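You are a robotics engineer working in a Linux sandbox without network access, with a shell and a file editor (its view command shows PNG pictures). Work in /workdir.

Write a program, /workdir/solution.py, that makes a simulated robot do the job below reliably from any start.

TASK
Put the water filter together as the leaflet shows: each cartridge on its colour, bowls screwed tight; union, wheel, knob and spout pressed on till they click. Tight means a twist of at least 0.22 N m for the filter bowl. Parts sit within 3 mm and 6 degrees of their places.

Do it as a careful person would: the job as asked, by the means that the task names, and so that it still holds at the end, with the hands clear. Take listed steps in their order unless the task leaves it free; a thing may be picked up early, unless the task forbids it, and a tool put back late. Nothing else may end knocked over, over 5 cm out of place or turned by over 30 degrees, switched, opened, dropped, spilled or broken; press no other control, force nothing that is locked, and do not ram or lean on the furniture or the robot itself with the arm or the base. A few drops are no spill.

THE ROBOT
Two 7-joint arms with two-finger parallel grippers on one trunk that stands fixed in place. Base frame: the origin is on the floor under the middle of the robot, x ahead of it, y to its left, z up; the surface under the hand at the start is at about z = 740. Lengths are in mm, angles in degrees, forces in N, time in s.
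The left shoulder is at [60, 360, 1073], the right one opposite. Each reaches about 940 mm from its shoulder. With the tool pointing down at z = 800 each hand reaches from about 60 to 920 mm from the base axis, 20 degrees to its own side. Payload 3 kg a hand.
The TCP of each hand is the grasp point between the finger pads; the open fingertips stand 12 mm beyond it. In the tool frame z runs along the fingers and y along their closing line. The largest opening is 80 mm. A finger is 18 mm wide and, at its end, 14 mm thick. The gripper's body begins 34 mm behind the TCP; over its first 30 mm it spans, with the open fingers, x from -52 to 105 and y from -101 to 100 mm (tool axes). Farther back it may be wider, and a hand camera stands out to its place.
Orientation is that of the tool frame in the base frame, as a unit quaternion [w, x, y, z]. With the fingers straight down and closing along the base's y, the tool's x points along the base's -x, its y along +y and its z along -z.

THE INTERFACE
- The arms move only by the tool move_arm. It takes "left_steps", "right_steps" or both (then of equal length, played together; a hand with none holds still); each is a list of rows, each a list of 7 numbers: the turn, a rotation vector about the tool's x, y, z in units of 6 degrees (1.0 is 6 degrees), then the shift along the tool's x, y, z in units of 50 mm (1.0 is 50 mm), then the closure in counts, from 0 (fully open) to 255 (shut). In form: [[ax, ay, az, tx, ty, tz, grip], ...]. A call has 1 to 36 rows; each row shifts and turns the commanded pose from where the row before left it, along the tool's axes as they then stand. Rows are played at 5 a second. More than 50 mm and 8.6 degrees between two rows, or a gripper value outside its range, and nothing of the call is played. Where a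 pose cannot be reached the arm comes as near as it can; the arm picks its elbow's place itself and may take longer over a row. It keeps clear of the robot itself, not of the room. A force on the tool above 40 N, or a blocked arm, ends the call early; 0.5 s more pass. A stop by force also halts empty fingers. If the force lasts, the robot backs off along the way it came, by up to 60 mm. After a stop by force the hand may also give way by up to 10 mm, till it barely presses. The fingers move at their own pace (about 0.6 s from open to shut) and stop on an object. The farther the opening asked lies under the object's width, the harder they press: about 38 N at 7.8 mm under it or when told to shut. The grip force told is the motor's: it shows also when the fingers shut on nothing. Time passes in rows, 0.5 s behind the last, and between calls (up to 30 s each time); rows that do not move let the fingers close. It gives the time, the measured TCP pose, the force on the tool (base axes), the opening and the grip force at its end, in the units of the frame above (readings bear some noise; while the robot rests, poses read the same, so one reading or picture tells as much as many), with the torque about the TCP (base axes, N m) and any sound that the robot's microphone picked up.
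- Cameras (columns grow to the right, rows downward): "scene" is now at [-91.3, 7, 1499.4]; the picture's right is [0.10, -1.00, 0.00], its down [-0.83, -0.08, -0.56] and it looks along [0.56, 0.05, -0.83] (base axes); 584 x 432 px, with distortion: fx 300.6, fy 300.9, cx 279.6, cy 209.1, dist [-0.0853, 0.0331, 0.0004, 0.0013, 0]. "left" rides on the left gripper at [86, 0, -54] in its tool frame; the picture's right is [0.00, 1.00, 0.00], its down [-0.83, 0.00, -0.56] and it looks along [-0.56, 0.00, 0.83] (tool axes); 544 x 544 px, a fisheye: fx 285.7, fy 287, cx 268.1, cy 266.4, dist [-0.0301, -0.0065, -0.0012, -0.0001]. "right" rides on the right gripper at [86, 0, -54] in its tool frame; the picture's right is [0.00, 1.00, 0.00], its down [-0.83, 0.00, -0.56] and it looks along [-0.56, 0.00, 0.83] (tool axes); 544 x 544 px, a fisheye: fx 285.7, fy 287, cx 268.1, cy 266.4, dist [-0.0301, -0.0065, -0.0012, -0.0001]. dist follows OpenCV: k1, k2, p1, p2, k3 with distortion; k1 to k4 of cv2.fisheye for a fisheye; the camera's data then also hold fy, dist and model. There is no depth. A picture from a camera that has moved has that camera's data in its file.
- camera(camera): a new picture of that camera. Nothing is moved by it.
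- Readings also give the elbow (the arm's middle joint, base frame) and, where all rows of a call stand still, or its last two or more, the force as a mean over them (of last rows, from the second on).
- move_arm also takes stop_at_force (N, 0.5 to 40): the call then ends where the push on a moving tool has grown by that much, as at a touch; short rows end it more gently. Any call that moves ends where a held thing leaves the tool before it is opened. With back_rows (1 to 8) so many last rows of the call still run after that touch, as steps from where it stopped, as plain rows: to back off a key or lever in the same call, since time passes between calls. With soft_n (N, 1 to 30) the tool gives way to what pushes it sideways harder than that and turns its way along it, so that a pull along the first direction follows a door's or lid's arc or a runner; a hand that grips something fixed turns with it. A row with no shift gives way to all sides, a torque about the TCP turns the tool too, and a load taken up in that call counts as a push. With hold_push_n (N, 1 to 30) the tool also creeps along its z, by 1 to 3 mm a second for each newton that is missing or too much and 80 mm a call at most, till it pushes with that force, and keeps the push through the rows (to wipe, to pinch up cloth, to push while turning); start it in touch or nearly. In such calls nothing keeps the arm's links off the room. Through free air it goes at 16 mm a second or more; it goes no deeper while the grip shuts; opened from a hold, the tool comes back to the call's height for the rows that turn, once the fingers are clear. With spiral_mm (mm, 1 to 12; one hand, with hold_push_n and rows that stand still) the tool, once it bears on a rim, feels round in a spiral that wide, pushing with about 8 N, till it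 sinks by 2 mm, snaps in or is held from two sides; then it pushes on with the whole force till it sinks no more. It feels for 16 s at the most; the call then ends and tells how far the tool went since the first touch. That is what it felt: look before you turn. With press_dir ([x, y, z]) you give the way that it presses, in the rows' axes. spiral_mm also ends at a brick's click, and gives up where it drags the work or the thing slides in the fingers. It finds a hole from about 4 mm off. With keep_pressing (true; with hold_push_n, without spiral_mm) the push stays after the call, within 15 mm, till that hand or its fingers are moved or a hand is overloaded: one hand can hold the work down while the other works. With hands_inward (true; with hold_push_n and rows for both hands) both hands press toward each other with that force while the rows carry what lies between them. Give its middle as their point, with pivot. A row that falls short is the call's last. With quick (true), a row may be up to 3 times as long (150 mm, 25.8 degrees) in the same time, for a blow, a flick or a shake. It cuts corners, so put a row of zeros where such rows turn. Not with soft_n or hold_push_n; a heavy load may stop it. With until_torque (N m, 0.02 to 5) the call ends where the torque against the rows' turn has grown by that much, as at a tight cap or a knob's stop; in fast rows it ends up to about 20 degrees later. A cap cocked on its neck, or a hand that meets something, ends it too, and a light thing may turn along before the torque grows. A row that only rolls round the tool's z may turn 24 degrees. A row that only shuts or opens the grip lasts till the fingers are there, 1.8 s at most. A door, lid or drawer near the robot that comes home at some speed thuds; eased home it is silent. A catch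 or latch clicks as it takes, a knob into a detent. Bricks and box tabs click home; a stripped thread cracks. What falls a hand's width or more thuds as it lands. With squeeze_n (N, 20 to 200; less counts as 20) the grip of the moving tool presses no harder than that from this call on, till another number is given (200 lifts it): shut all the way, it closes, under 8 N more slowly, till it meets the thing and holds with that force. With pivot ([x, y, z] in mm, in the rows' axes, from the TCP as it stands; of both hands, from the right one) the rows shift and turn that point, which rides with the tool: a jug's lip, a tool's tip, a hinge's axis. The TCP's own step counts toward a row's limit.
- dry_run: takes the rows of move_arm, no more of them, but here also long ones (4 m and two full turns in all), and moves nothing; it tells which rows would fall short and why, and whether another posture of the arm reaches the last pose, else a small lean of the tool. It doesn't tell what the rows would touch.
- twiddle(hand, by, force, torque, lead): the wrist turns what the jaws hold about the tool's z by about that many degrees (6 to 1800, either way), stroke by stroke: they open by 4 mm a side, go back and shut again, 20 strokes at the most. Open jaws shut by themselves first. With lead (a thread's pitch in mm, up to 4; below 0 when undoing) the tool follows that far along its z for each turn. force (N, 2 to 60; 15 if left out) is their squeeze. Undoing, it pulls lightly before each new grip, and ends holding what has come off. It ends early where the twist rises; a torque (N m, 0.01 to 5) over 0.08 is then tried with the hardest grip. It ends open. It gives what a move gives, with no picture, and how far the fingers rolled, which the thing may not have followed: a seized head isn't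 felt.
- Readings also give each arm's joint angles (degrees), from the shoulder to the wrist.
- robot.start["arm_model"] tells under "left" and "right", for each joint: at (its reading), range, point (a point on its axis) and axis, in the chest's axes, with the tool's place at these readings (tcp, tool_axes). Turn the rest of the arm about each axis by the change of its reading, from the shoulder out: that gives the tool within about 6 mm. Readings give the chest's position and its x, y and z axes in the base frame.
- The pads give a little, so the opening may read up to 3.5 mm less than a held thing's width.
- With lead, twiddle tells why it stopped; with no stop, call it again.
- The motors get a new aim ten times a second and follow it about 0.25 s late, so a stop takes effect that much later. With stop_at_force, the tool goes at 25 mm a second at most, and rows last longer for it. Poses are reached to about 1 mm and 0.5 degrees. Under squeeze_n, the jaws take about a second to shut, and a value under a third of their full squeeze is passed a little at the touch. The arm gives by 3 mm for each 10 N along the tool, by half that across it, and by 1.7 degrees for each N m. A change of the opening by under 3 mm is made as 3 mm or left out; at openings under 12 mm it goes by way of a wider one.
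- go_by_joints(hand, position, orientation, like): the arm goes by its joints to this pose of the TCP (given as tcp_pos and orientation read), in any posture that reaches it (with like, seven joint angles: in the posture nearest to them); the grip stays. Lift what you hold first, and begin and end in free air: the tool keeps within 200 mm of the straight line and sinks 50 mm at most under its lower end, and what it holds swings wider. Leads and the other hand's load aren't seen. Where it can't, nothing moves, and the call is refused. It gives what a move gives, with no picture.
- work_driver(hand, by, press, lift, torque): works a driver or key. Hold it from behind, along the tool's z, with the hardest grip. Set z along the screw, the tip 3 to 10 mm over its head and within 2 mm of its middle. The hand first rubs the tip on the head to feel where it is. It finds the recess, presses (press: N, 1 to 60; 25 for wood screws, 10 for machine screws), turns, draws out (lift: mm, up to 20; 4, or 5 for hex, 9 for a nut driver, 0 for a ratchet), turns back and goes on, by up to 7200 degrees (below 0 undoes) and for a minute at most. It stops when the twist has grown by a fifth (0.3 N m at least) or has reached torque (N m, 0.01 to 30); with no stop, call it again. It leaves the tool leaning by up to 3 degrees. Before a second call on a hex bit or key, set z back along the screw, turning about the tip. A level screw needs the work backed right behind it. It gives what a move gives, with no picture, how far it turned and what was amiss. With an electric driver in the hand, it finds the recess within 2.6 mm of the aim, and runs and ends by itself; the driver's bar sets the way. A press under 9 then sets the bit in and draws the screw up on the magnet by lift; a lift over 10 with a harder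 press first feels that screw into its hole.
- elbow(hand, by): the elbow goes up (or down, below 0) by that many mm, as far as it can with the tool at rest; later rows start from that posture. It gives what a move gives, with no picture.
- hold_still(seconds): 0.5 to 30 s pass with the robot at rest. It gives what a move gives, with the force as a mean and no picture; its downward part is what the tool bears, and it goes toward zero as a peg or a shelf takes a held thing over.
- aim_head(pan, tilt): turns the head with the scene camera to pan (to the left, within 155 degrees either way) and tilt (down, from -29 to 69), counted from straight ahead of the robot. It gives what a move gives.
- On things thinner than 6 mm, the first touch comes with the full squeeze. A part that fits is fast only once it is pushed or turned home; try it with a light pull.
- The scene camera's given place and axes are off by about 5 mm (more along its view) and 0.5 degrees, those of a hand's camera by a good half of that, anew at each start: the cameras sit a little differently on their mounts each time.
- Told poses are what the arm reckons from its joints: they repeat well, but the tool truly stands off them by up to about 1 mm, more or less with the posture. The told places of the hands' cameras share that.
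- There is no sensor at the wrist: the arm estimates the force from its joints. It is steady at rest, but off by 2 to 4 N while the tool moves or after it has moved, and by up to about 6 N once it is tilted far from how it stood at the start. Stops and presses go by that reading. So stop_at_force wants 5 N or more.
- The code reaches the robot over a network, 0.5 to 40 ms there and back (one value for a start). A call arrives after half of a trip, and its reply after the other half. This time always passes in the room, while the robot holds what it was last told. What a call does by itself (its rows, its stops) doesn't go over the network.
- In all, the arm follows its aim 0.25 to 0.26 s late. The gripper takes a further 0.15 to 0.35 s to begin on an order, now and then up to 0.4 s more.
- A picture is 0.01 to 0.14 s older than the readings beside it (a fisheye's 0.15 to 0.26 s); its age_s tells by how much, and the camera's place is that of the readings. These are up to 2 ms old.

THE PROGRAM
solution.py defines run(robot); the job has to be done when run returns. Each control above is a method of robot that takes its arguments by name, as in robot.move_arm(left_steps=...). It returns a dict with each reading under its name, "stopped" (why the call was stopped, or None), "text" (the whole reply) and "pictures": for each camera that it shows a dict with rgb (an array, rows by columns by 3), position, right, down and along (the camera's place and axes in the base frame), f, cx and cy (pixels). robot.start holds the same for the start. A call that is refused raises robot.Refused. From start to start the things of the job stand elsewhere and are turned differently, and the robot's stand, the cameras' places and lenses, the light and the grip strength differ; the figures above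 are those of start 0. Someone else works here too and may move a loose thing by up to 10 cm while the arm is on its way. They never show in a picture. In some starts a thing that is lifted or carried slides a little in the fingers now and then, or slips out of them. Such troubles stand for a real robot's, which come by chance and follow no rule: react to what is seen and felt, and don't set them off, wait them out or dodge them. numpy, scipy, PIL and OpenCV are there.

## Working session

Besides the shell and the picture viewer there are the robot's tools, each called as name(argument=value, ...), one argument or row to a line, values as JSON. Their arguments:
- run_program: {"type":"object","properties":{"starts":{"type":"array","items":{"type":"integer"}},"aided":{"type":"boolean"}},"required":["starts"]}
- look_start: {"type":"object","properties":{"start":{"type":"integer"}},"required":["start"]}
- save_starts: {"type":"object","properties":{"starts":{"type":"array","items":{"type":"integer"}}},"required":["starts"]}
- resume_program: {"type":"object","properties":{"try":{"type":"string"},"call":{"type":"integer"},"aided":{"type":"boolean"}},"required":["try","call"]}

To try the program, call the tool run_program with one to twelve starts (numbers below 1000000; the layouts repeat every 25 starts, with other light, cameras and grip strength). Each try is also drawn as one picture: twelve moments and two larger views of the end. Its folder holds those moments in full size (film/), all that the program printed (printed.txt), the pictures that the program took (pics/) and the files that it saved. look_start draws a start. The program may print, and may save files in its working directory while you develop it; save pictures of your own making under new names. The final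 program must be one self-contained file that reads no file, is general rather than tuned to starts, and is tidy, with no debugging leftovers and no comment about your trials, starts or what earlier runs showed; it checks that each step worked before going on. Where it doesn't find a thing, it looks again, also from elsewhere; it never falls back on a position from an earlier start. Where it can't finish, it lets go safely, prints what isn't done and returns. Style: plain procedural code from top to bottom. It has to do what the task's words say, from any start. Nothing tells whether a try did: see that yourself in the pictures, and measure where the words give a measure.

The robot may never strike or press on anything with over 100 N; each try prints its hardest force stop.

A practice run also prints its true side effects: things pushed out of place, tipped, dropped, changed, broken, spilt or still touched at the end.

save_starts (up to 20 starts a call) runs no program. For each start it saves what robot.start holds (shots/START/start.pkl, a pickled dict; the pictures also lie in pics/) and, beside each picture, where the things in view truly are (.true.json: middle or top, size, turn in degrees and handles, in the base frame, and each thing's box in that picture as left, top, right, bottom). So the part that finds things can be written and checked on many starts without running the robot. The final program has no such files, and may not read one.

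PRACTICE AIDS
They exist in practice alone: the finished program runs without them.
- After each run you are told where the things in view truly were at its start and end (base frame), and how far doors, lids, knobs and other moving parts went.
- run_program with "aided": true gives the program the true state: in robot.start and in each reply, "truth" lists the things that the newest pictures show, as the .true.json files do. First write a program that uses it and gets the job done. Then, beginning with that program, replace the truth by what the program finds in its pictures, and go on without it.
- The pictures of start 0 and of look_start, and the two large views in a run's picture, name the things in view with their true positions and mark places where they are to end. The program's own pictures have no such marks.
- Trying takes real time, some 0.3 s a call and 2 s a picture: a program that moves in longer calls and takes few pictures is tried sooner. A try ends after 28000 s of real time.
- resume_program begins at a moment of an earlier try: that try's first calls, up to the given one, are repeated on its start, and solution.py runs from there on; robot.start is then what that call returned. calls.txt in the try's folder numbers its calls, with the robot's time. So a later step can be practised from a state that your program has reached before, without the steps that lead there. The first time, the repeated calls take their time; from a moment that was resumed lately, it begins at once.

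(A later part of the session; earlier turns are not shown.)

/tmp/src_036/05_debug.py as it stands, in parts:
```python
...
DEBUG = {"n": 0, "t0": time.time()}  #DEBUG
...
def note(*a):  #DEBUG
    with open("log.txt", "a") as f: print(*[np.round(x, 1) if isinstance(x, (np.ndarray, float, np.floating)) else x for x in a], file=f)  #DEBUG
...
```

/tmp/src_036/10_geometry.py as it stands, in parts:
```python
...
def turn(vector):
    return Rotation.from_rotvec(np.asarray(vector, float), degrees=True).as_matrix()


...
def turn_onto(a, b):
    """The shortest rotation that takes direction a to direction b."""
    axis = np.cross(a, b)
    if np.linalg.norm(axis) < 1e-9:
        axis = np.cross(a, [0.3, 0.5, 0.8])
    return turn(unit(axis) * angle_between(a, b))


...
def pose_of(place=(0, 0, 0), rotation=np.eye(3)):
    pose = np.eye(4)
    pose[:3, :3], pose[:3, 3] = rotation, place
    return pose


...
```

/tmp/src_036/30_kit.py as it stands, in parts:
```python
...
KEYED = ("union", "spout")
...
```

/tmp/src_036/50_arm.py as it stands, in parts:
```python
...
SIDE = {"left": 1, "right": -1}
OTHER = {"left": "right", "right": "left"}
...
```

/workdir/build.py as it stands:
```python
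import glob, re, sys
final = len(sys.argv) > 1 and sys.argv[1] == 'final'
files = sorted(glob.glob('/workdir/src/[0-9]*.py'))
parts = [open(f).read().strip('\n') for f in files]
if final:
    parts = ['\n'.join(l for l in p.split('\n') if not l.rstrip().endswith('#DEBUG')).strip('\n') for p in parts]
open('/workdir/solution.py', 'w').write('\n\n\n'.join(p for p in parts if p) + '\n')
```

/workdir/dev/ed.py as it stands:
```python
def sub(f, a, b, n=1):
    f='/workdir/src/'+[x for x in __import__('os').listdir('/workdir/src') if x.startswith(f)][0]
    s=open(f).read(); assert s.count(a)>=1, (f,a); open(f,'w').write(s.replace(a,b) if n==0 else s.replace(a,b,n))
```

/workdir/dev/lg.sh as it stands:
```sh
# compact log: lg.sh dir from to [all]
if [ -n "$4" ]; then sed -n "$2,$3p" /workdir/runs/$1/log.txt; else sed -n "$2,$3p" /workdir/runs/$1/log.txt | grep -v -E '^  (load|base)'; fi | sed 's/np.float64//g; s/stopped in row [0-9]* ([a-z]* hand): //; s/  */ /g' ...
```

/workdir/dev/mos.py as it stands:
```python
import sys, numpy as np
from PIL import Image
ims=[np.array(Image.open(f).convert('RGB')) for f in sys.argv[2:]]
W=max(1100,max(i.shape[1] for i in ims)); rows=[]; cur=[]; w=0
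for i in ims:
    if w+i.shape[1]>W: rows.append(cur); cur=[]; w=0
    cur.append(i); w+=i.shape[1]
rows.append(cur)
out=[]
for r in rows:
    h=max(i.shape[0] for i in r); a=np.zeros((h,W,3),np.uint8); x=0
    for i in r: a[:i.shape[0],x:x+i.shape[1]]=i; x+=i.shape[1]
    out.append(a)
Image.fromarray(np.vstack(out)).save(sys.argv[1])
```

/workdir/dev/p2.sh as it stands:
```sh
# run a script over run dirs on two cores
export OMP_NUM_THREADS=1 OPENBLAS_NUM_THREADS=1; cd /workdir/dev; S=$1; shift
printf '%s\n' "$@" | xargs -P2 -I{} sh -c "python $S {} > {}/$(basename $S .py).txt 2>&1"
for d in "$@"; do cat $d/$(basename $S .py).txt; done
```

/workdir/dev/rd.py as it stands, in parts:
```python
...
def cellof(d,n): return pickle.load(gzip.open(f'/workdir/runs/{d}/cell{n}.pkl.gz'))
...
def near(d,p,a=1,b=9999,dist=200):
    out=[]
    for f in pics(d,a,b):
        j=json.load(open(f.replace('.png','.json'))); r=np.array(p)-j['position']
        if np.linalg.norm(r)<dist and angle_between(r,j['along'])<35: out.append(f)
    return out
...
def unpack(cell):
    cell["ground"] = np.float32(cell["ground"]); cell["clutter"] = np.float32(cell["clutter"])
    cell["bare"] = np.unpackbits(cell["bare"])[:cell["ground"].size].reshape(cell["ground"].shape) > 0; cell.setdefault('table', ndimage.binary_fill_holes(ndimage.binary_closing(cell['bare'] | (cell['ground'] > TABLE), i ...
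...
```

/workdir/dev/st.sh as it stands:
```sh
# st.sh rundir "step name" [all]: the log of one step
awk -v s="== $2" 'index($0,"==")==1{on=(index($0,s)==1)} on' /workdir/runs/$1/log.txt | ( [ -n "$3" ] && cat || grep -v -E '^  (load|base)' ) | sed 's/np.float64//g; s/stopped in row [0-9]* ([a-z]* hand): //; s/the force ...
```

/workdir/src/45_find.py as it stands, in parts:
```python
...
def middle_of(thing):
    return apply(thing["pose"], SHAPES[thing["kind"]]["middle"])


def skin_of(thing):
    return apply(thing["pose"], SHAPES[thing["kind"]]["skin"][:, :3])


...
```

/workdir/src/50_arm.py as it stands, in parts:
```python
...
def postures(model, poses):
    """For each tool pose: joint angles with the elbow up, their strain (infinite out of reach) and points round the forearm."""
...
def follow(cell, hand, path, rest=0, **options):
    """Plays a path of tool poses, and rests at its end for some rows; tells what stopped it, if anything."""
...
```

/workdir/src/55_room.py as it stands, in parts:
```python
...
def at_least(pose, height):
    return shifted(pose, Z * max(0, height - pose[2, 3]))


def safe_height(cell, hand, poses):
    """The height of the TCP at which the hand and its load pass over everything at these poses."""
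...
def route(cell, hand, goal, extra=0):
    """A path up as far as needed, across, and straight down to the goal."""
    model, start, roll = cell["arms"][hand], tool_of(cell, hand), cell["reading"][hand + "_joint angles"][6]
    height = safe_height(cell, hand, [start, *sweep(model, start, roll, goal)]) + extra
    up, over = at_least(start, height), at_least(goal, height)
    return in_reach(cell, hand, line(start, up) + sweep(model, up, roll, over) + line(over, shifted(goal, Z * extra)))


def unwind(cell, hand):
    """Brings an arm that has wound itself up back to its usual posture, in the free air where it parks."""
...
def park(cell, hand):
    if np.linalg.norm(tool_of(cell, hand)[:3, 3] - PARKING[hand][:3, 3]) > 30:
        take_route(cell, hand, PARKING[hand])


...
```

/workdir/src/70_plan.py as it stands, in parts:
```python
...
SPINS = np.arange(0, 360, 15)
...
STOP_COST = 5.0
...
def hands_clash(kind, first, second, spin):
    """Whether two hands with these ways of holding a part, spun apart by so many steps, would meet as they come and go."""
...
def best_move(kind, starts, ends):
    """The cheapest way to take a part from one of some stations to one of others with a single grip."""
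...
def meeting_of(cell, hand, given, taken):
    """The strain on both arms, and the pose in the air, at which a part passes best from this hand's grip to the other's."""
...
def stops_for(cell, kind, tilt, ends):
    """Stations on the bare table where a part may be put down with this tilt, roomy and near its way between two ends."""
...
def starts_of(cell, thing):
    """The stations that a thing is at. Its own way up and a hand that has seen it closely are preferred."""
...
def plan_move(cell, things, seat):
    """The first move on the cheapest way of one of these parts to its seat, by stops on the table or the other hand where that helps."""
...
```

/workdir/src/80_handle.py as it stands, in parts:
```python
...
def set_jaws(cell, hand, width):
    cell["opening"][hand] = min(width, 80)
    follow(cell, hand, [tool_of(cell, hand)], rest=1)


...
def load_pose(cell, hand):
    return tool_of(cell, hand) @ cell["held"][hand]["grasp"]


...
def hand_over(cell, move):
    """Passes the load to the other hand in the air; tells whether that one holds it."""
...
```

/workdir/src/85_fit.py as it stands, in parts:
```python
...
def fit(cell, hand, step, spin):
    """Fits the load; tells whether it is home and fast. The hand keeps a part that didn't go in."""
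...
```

View /tmp/m.png

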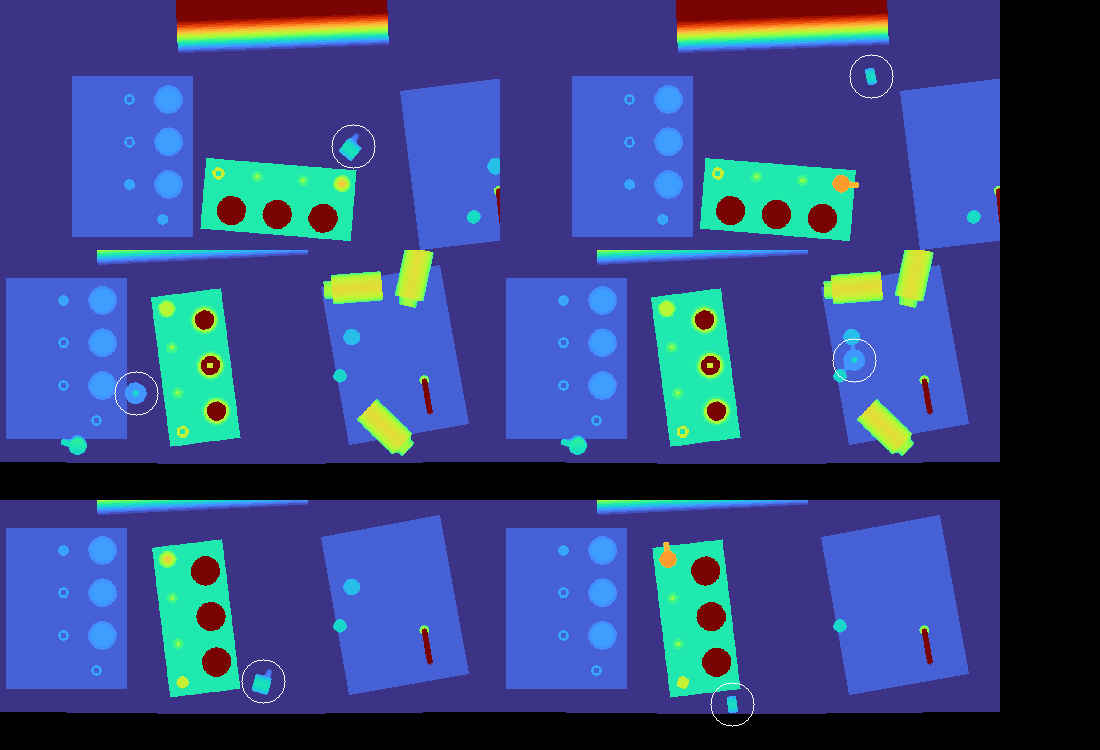

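```bash
cd /workdir/dev; cat > /tmp/t.py <<'E'
from rd import *
np.set_printoptions(precision=0,suppress=True,linewidth=160)
c=unpack(cellof('036_start45',6))
for M in ([440,0,1090],[520,0,1090],[600,0,1090],[440,0,1000],[520,0,1000],[360,0,1000],[360,0,1090]):
  for hand in ('left',):
    P=[pose_of(M,turn(Y*r)@turn_onto(Z,-SIDE[hand]*Y)) for r in range(0,360,40)]
    a,s,_=postures(c['arms'][hand],P); print(M,hand,np.round(s,0), a[s.argmin()], a[:,4])
E
python - < /tmp/t.py
```

```text
[440, 0, 1090] left [inf  2.  0.  0.  0.  0.  0.  0. inf] [ 24.  -6.   1. 146. 110.  74.  48.] [110. 110. 110. 110. 110. 110. 110. 110. 110.]
[520, 0, 1090] left [inf  2.  0.  0.  0.  0.  0.  0. inf] [ 20.   5.   1. 132. 106.  76.  51.] [106. 106. 106. 106. 106. 106. 106. 106. 105.]
[600, 0, 1090] left [inf  1.  0.  0.  0.  0.  0.  0. inf] [ 16.  16.   2. 118. 102.  77.  55.] [103. 102. 102. 102. 102. 102. 102. 102. 101.]
[440, 0, 1000] left [inf inf inf inf inf inf inf inf inf] [  22.    7.    2.  145.  111.   79. -207.] [111. 111. 111. 111. 111. 111. 111. 111. 111.]
[520, 0, 1000] left [inf  3.  0.  0.  0.  0.  0.  0. inf] [ 19.  16.   2. 132. 107.  79.  41.] [107. 107. 107. 107. 107. 107. 107. 107. 106.]
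[360, 0, 1000] left [inf inf inf inf inf inf inf inf inf] [  23.   -3.    7.  157.  118.   78. -207.] [118. 117. 117. 117. 117. 117. 117. 117. 117.]
[360, 0, 1090] left [inf inf inf inf inf inf inf inf inf] [  16.  -19.   15.  158.  117.   74. -207.] [117. 115. 115. 115. 115. 115. 115. 115. 117.]
```

```bash
cd /workdir/dev; cat > /tmp/e.py <<'E'
from ed import sub
sub('50','TWISTED = 110.0','TWISTED = 120.0')
sub('55','angles[4] > TWISTED + 15','angles[4] > TWISTED + 10')
sub('70','np.array([440, 0, 1090])','np.array([510, 0, 1090])')
sub('70','''        ends, tried = seat[OTHER[hand]], 0
''','''        ends, tried = seat[OTHER[hand]], set()
''')
sub('70','''            if costs[way, spin, next_way, next_spin] >= best["cost"] or tried == 8:
                break
            if hands_clash(kind, way, next_way, (next_spin - spin) % len(SPINS)):
                continue
            strain, meeting = meeting_of(cell, hand, grips[way, spin], grips[next_way, next_spin])
            cost, tried = costs[way, spin, next_way, next_spin] + strain, tried + 1
            if cost < best["cost"]:
''','''            cost, pairing = costs[way, spin, next_way, next_spin], (way, next_way, (next_spin - spin) % len(SPINS))
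            if cost >= best["cost"] or len(tried) == 10:
                break
            if pairing in tried or hands_clash(kind, *pairing):
                continue
            tried.add(pairing)
            strain, meeting = meeting_of(cell, hand, grips[way, spin], grips[next_way, next_spin])
            if cost + strain < best["cost"]:
''')
sub('70','''seat, twist), "cost": cost,''','''seat, twist), "cost": cost + strain,''')
E
python - < /tmp/e.py; rm -f /tmp/d_*.png; sh p2.sh t_drop.py ../runs/036_start42 ../runs/036_start45 | sed 's/np.float64//g'
```

```text
42 disc 17 180:r18L180H0 180:l22L180H10 90:r15L50 37:r7L0
42 strainer 6 90:l12L45 90:r18L90t90,r12L45
  union 90 [ 456. -156.  754.] [0.6 0.8 0. ] [(inf), (inf)]
  union 90 [ 476. -191.  754.] [0.6 0.8 0. ] [(inf), (inf)]
42 union 75 180:r20L180H20 180:r20L180H20 90:NONE,n-2,NONE,n-11,r22L115H20 90:l23L115H20 90:l45L90H20
  wheel 90 [ 596. -193.  756.] [-0.2  1.   0. ] [(inf), (17.2)]
42 wheel 9 180:r19L180H20 90:r19L115H20 90:NONE,n-8,r12L45
42 knob 6 180:l19L180H20 90:r21L115H20 90:r31L115H55
42 spout 11 90:r18L90H0 90:r23L90H0 90:l24L90H0 90:r18L90H0 90:l35L55 90:l15L55
45 disc 18 180:l18L180H0 180:r18L180H0 90:r14L40 37:l14L30
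45 strainer 3 90:l12L45 90:l12L45
  union 90 [388.  23. 754.] [-0.3 -1.   0. ] [(inf), (inf)]
  union 90 [408. -11. 754.] [-0.3 -1.   0. ] [(5.3), (16.3)]
  union 90 [388. -46. 754.] [-0.3 -1.   0. ] [(2.3), (14.3)]
45 union 62 180:r22L180H20 180:r25L160H20 90:r26L90H20 90:r21L115H20 90:NONE,n-4,NONE,n-2,NONE,n1
  wheel 90 [340.  84. 756.] [ 0.1 -1.   0. ] [(inf), (inf)]
  wheel 90 [347. 124. 756.] [ 0.1 -1.   0. ] [(inf), (inf)]
45 wheel 6 180:l24L180H35 90:r21L115H20 90:NONE,n10,NONE,ninf
45 knob 4 180:l22L180H20 90:l12L45 90:l18L55
45 spout 10 90:r19L90H10 90:r19L90H10 90:l21L90H0 90:l19L90H0 90:r19L90H10 90:l21L90H0
```

```bash
cd /workdir/dev; cat > /tmp/e.py <<'E'
from ed import sub
sub('70','''def best_handover(cell, kind, starts, seat):
    """The cheapest way to take a part from one of some stations with one hand, and to its seat with the other."""''',
'''def best_handover(cell, kind, starts, ends):
    """The cheapest way to take a part from one of some stations with one hand, and to one of others with the other."""''')
sub('70','''    for start, hand in itertools.product(starts, SIDE):
        ends, tried = seat[OTHER[hand]], set()
        costs = np.add.outer(start[hand], ends if kind in KEYED else ends.min(1, keepdims=True) + 0 * SPINS) + 3 * STOP_COST
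''','''    for end, start, hand in itertools.product(ends, starts, SIDE):
        taking, tried = end[OTHER[hand]], set()
        costs = np.add.outer(start[hand], taking if kind in KEYED else taking.min(1, keepdims=True) + 0 * SPINS) + end["onward"] + 3 * STOP_COST
''')
sub('70','SPINS[ends[next_way].argmin()]','SPINS[taking[next_way].argmin()]')
sub('70','widths[way], seat, twist)','widths[way], end, twist)')
sub('70','best_handover(cell, kind, starts, goals[0])','best_handover(cell, kind, starts, goals)')
sub('90','''    handed = "meeting" in move and hand_over(cell, move)
    if handed:
        hand, move["from"] = OTHER[hand], pose_of([*middle_of(thing)[:2], skin_of(thing)[:, 2].min()], move["to"][:3, :3])
    if move["seats"] and (handed or "meeting" not in move) and fit(''','''    if "meeting" in move and hand_over(cell, move):
        hand, move["from"] = OTHER[hand], pose_of([*middle_of(thing)[:2], skin_of(thing)[:, 2].min()], move["to"][:3, :3])
    elif "meeting" in move:
        move.update(seats=False, to=move["from"])
    if move["seats"] and fit(''')
E
python - < /tmp/e.py; sh p2.sh t_drop.py ../runs/036_start45 | sed 's/np.float64//g' | grep -E "^45"; cd ..; python build.py; grep -n "==" runs/036_start42/log.txt | tail -12 | tr '\n' ' '
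```

```text
45 disc 21 180:l18L180H0 180:r18L180H0 90:r14L40 37:l14L30
45 strainer 2 90:l12L45 90:l12L45
45 union 54 180:r22L180H20 180:r25L160H20 90:r26L90H20 90:r21L115H20 90:NONE,n-4,r32L90H10,l5L20
45 wheel 6 180:l24L180H35 90:r21L115H20 90:NONE,n10,NONE,ninf
45 knob 4 180:l22L180H20 90:l12L45 90:l18L55
45 spout 11 90:r19L90H10 90:r19L90H10 90:l21L90H0 90:l19L90H0 90:r19L90H10 90:l21L90H0
110:== orange cartridge call 231 126:== disc 1 call 256 144:== disc 2 call 279 162:== disc 3 call 301 180:== bowl 1 call 324 209:== bowl 2 call 367 247:== bowl 3 call 423 285:== strainer call 483 302:== union call 513 320:== wheel call 538 338:== knob call 562 356:== spout call 590 
```

```bash
cd /workdir/dev; cat > /tmp/e.py <<'E'
from ed import sub
sub('05','''def restore(cell):''','''def spoil_mode(step):  #DEBUG
    plan = eval(open("/workdir/spoil.txt").read()) if os.path.exists("/workdir/spoil.txt") else {}  #DEBUG
    return None if step["name"] in DEBUG.setdefault("spoilt", set()) else plan.get(step["name"])  #DEBUG
def spoil_plan(cell, step, thing, hand, move):  #DEBUG
    if spoil_mode(step) in (None, "route"): return move  #DEBUG
    kind, starts = step["kind"], [{**s, OTHER[hand]: s[hand] + np.inf} for s in starts_of(cell, thing)]; stops = stops_for(cell, kind, spoil_mode(step), [middle_of(thing)]); DEBUG["spoilt"].add(step["name"])  #DEBUG
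    new = min(best_move(kind, starts, stops), best_handover(cell, kind, starts, stops), key=lambda m: m["cost"]); note("SPOIL", step["name"], new["cost"]); cell["unsure"] = True  #DEBUG
    return new if np.isfinite(new["cost"]) else move  #DEBUG
def spoil_carry(cell, step, hand, move):  #DEBUG
    if spoil_mode(step) != "route": return  #DEBUG
    DEBUG["spoilt"].add(step["name"]); park(cell, OTHER[hand]); goal = move["to"] @ move["grip"]; path = route(cell, hand, at_least(goal, safe_height(cell, hand, [goal])))  #DEBUG
    k = int(np.random.default_rng().integers(1, len(path))); cell["opening"][hand] = 0; follow(cell, hand, path[:k + 1]); set_jaws(cell, hand, move["width"] + 12); note("SPOIL dropped at", load_pose(cell, hand)[:3, 3])  #DEBUG
def restore(cell):''')
sub('90','''    move = plan_move(cell, [thing], seat)
''','''    move = plan_move(cell, [thing], seat)
    move = spoil_plan(cell, step, thing, hand, move)  #DEBUG
''')
sub('90','''    if "meeting" in move and hand_over''','''    spoil_carry(cell, step, hand, move)  #DEBUG
    if "meeting" in move and hand_over''')
sub('05','''DEBUG["calls"] = cell.pop("calls");''','''DEBUG["calls"] = cell.pop("calls"); cell["missed"] = [m for m in cell["missed"] if isinstance(m, tuple)];''')
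E
python - < /tmp/e.py; cd ..; python build.py; echo '{"union":180,"wheel":180,"knob":180,"spout":90}' > spoil.txt; echo /workdir/runs/036_start42/cell13.pkl.gz > resume.txt
```

```text
(no output)
```

resume_program(
  try="036_start42",
  call=513,
  aided=true,
)

```text
start 42: the program ran to its end; ended at 2345 s after 338 calls; force stops 1, the hardest at 40 N; side effects: none; picture: runs/038_start42/film.png
truly, at the start (base frame, mm): filter base middle [352.0, -6.0, 770.0], turned 85.0 degrees; bowl seal middle [380.0, 213.0, 758.0], turned -90.0 degrees; sediment cartridge middle [490.0, 474.0, 758.0], turned 0.0 degrees; centring disc middle [608.0, 405.0, 751.0], turned 11.0 degrees; bowl seal middle [465.0, 213.0, 758.0], turned -90.0 degrees; carbon cartridge middle [501.0, 361.0, 790.0], turned 3.0 degrees; centring disc middle [404.0, 323.0, 759.0], turned -25.0 degrees; bowl seal middle [550.0, 213.0, 758.0], turned -90.0 degrees; mineral cartridge middle [310.0, 378.0, 790.0], turned -79.0 degrees; centring disc middle [550.0, 291.0, 760.0], turned -90.0 degrees; inlet strainer middle [430.0, 416.0, 756.0], turned -139.0 degrees; filter bowl middle [317.0, -294.0, 776.0], turned -110.0 degrees; filter bowl middle [426.0, -290.0, 776.0], turned 170.0 degrees; filter bowl middle [551.0, -426.0, 777.0], turned 166.0 degrees; hose union middle [305.0, 274.0, 764.0], turned -143.0 degrees; month wheel middle [417.0, -442.0, 756.0], turned -108.0 degrees
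truly, at the end (base frame, mm): filter base middle [351.0, -6.0, 770.0], turned 85.0 degrees; sediment cartridge middle [314.0, -95.0, 817.0], turned 10.0 degrees; centring disc middle [314.0, -95.0, 859.0], turned 21.0 degrees; bowl seal middle [322.0, -4.0, 777.0], turned -98.0 degrees; carbon cartridge middle [321.0, -3.0, 817.0], turned -18.0 degrees; bowl seal middle [313.0, -96.0, 777.0], turned -133.0 degrees; mineral cartridge middle [329.0, 88.0, 817.0], turned -37.0 degrees; filter bowl middle [321.0, -4.0, 837.0], turned 30.0 degrees; filter bowl middle [329.0, 88.0, 837.0], turned -120.0 degrees; filter bowl middle [313.0, -95.0, 837.0], turned 95.0 degrees; hose union middle [381.0, -142.0, 802.0], turned 84.0 degrees; month wheel middle [389.0, -56.0, 790.0], turned -78.0 degrees; flow knob middle [316.0, -398.0, 760.0], turned -34.0 degrees; swan spout middle [339.0, -451.0, 814.0], turned -84.0 degrees; brush head middle [308.0, 762.0, 769.0], turned -90.0 degrees; drip dish middle [395.0, 665.0, 763.0], turned -90.0 degrees
Not done: knob, spout
```

```bash
cd /workdir; sh dev/lg.sh 038_start42 1 200 | grep -v -E "^(base|leaflet|strainer) \[" | cut -c1-170 | head -120
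```

```text
== union call 513
inspect left union r0.59 d1.6 t1/0 y0
SPOIL union 23.7
union left cost 23.7 lean 30.0 handover t 1428.7 1423
 pregrasp r0.60 d1.6 t1/0 y0 moved [-0. -0. -0.1] paint 0.9 0.9
 down [ 0.1 0.1 -0.2] None
 shut 33.2 30.3 of 33.8
 shut 33.2 29.9 of 33.8
 handed True [array([ 2., -2., 2.]), array([ 1., 2., -2.])] [array([ 16., 2., 2., 131., 87., 74., -96.]), array([ 4., 4., 18., 128., 89., 72., 54.])]
 put down [-0.1 0.4 1.8] 33.2
union ['r0.49 d3.0 t2/180 y-12 c0.49']
wheel ['r0.46 d1.0 t1/0 c0.46']
knob ['r0.45 [315, -399, 760] t4 c0.45']
spout ['r0.43 [339, -452, 813] t1 c0.43', 'r0.24 [361, 590, 756] t90 c0.16']
surveyed call 592 1586.0 1596
inspect left union r0.58 d1.9 t179/180 y-1
union left cost 18.0 lean 180.0 handover t 1627.7 1637
 pregrasp r0.58 d1.9 t179/180 y-1 moved [0.2 0. 0. ] paint 0.7 0.7
 down [-0.4 1. 0.4] None
 shut 33.2 29.7 of 33.8
 shut 32.8 29.7 of 33.8
 handed True [array([ 1., -3., 3.]), array([ 2., 2., -2.])] [array([ 4., 1., 19., 132., 98., 67., -142.]), array([ 16., -1., 3., 135., 96., 70., 52.])
 watch [255 -24 290] 8.3 0.8 0.1
 side [ 0.6 -1.2 0. ] 0.7
 insert [-0. -0.2 1.6] [1.0, -0.4, 1.8] 0
 ! move_arm snap the force on the tool changed by as much as was asked; the commanded pose now lies on the row's line, as far along as the tool got
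 push [ 0.2 -0.5 0.1] [0.2, 0.2, 0.4] 1
 seen [-0.2 -0.2 -0.4] r0.40 d0.8 t0/0 y0 0.8
== wheel call 626
inspect right wheel r0.45 d1.2 t0/0
 bore -1 -0.0
 bore -1 -0.0
SPOIL wheel inf
wheel right cost 3.7 lean 20.0 seat t 1732.3 1761
 pregrasp r0.49 d1.3 t1/0 moved [-0.1 0. 0.1] paint 0.9 0.9
 down [-0.1 0.1 0.5] None
 shut 30.6 30.0 of 31.8
 watch [240 -24 340] 12.2 0.9 0.4
 side [ 1.1 -1.3 -0.1] 0.7
 insert [-0.2 0. 1. ] [-0.3, -1.4, 0.4] 0
 ! move_arm snap the force on the tool changed by as much as was asked; the commanded pose now lies on the row's line, as far along as the tool got
 push [-0.3 0. -0.9] [-1.4, -1.6, 0.0] 1
 seen [-0.1 -0.1 -0.3] r0.48 d0.9 t1/0 0.7
== knob call 649
knob ['r0.45 [315, -399, 760] t2 c0.45']
spout ['r0.42 [338, -452, 814] t1 c0.42', 'r0.20 [335, 590, 749] t88 c0.13']
surveyed call 703 1874.9 1912
inspect right knob r0.53 [316, -399, 752] t2
 bore -1 -0.1
 bore -1 -0.1
SPOIL knob inf
knob left cost 17.3 lean 20.0 seat t 1904.1 1938
knob ['r0.53 [316, -398, 760] t6 c0.53']
spout ['r0.44 [338, -451, 814] t1 c0.44', 'r0.24 [370, 590, 749] t90 c0.16']
surveyed call 761 2001.2 2032
inspect right knob r0.54 [316, -399, 753] t2
 bore -1 -0.1
 bore -1 -0.1
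knob left cost 18.2 lean 20.0 seat t 2025.5 2049
inspect left knob r0.46 [316, -400, 760] t2
 bore -1 -0.0
 bore -1 -0.0
knob right cost 13.2 lean 45.0 seat t 2047.6 2068
inspect right knob r0.53 [316, -398, 752] t1
 bore -1 -0.1
 bore -1 -0.1
knob left cost 17.5 lean 20.0 seat t 2070.3 2085
inspect left knob r0.54 [316, -400, 759] t2
 bore -1 -0.0
 bore -1 -0.0
knob right cost 14.1 lean 45.0 seat t 2092.5 2103
inspect right knob r0.54 [316, -398, 752] t4
 bore -1 -0.1
 bore -1 -0.1
knob left cost 20.2 lean 20.0 seat t 2114.9 2121
inspect left knob r0.51 [316, -400, 760] t2
 bore -1 -0.1
 bore -1 -0.0
knob right cost 13.2 lean 45.0 seat t 2137.2 2138
inspect right knob r0.52 [316, -398, 752] t2
 bore -1 -0.0
 bore -1 -0.1
knob left cost 16.7 lean 20.0 seat t 2159.0 2154
inspect left knob r0.54 [316, -400, 760] t2
 bore -1 -0.0
 bore -1 -0.0
knob right cost 13.9 lean 45.0 seat t 2182.2 2172
inspect right knob r0.53 [316, -398, 752] t1
 bore -1 -0.1
 bore -1 -0.1
knob left cost 17.5 lean 20.0 seat t 2204.7 2189
inspect left knob r0.49 [316, -400, 759] t3
 bore -1 -0.1
 bore -1 -0.0
knob right cost 13.5 lean 45.0 seat t 2228.2 2207
inspect right knob r0.49 [316, -398, 753] t2
 bore -1 -0.1
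 bore -1 -0.1
knob left cost 18.4 lean 20.0 seat t 2250.7 2225
inspect left knob r0.53 [316, -400, 760] t2
 bore -1 -0.0
 bore -1 -0.0
knob right cost 13.2 lean 45.0 seat t 2273.1 2243
inspect right knob r0.52 [316, -399, 753] t4
 bore -1 -0.1
 bore -1 -0.0
knob left cost 18.7 lean 20.0 seat t 2296.0 2261
inspect left knob r0.52 [316, -400, 759] t3
 bore -1 -0.0
 bore -1 -0.0
knob right cost 13.4 lean 45.0 seat t 2318.3 2278
inspect right knob r0.51 [316, -399, 752] t2
 bore -1 -0.1
 bore -1 -0.1
knob left cost 17.5 lean 20.0 seat t 2340.5 2296
END ['knob', 'spout'] 2345.1 2298
```

```bash
cd /workdir; rm -f resume.txt; ls runs/038_start42/s*.jpg | xargs -n1 basename | head -24 | tr '\n' ' '; python dev/mos.py /tmp/m.png runs/038_start42/s*_meet_*.jpg runs/038_start42/s00[0-9]_inspect_union.jpg $(ls runs/038_start42/s*_inspect_knob.jpg | sed -n 2,5p); cd dev; python - <<'E'
from rd import *
np.set_printoptions(precision=0,suppress=True)
p=np.array([316,-399,760])
for f in near('038_start42',p,0,9999,260)[-8:]:
    j=json.load(open(f.replace('.png','.json'))); print(f.split('/')[-1],np.array(j['position'])-p)
E
```

```text
s000_inspect_union.jpg s001_pregrasp_union.jpg s002_meet_union.jpg s003_inspect_union.jpg s004_pregrasp_union.jpg s005_meet_union.jpg s006_hover_union.jpg s007_fit_union.jpg s008_inspect_wheel.jpg s009_pregrasp_wheel.jpg s010_hover_wheel.jpg s011_fit_wheel.jpg s012_inspect_knob.jpg s013_inspect_knob.jpg s014_inspect_knob.jpg s015_inspect_knob.jpg s016_inspect_knob.jpg s017_inspect_knob.jpg s018_inspect_knob.jpg s019_inspect_knob.jpg s020_inspect_knob.jpg s021_inspect_knob.jpg s022_inspect_knob.jpg s023_inspect_knob.jpg 883_left.png [-44.  74. 194.]
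887_right.png [-10.  -7. 220.]
894_left.png [-11.  -6. 216.]
896_left.png [-44.  74. 195.]
900_right.png [-10.  -7. 219.]
906_left.png [-11.  -6. 216.]
908_left.png [-43.  74. 196.]
912_right.png [-11.  -7. 218.]xargs: basename: terminated by signal 13
```

View /tmp/m.png

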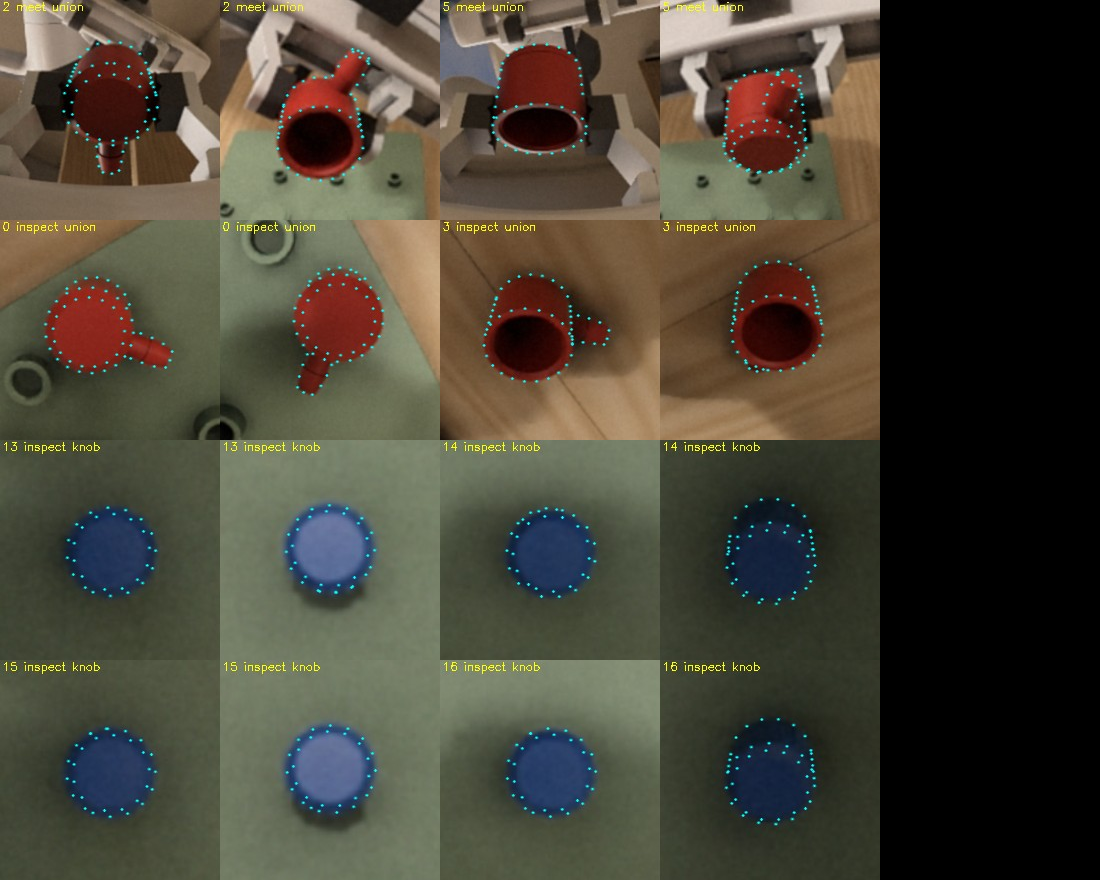

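```bash
cd /workdir; wc -l src/*.py; ls
```

```text
    38 src/05_debug.py
    80 src/10_geometry.py
   129 src/20_shapes.py
   111 src/30_kit.py
   175 src/40_camera.py
   346 src/45_find.py
   143 src/50_arm.py
   122 src/55_room.py
   155 src/60_look.py
   225 src/70_plan.py
   206 src/80_handle.py
   227 src/85_fit.py
    70 src/90_job.py
  2027 total
Added (before run 036): watch_load/side_view stereo, floors, ON_BASE search, nudge, TIGHT_GAP; stop.txt now holds a step name to stop at. Planned: two-hand handover for upside-down parts / lying spout.
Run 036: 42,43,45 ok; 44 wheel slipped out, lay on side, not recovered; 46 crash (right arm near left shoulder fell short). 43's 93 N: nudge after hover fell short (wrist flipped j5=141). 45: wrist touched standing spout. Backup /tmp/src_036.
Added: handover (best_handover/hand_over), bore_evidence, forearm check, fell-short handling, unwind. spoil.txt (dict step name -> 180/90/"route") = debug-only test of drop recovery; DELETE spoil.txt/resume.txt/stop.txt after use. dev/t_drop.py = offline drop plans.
all_true.txt
build.py
dev
pics
runs
shots
solution.py
spoil.txt
src
start0
tools_list.py
```

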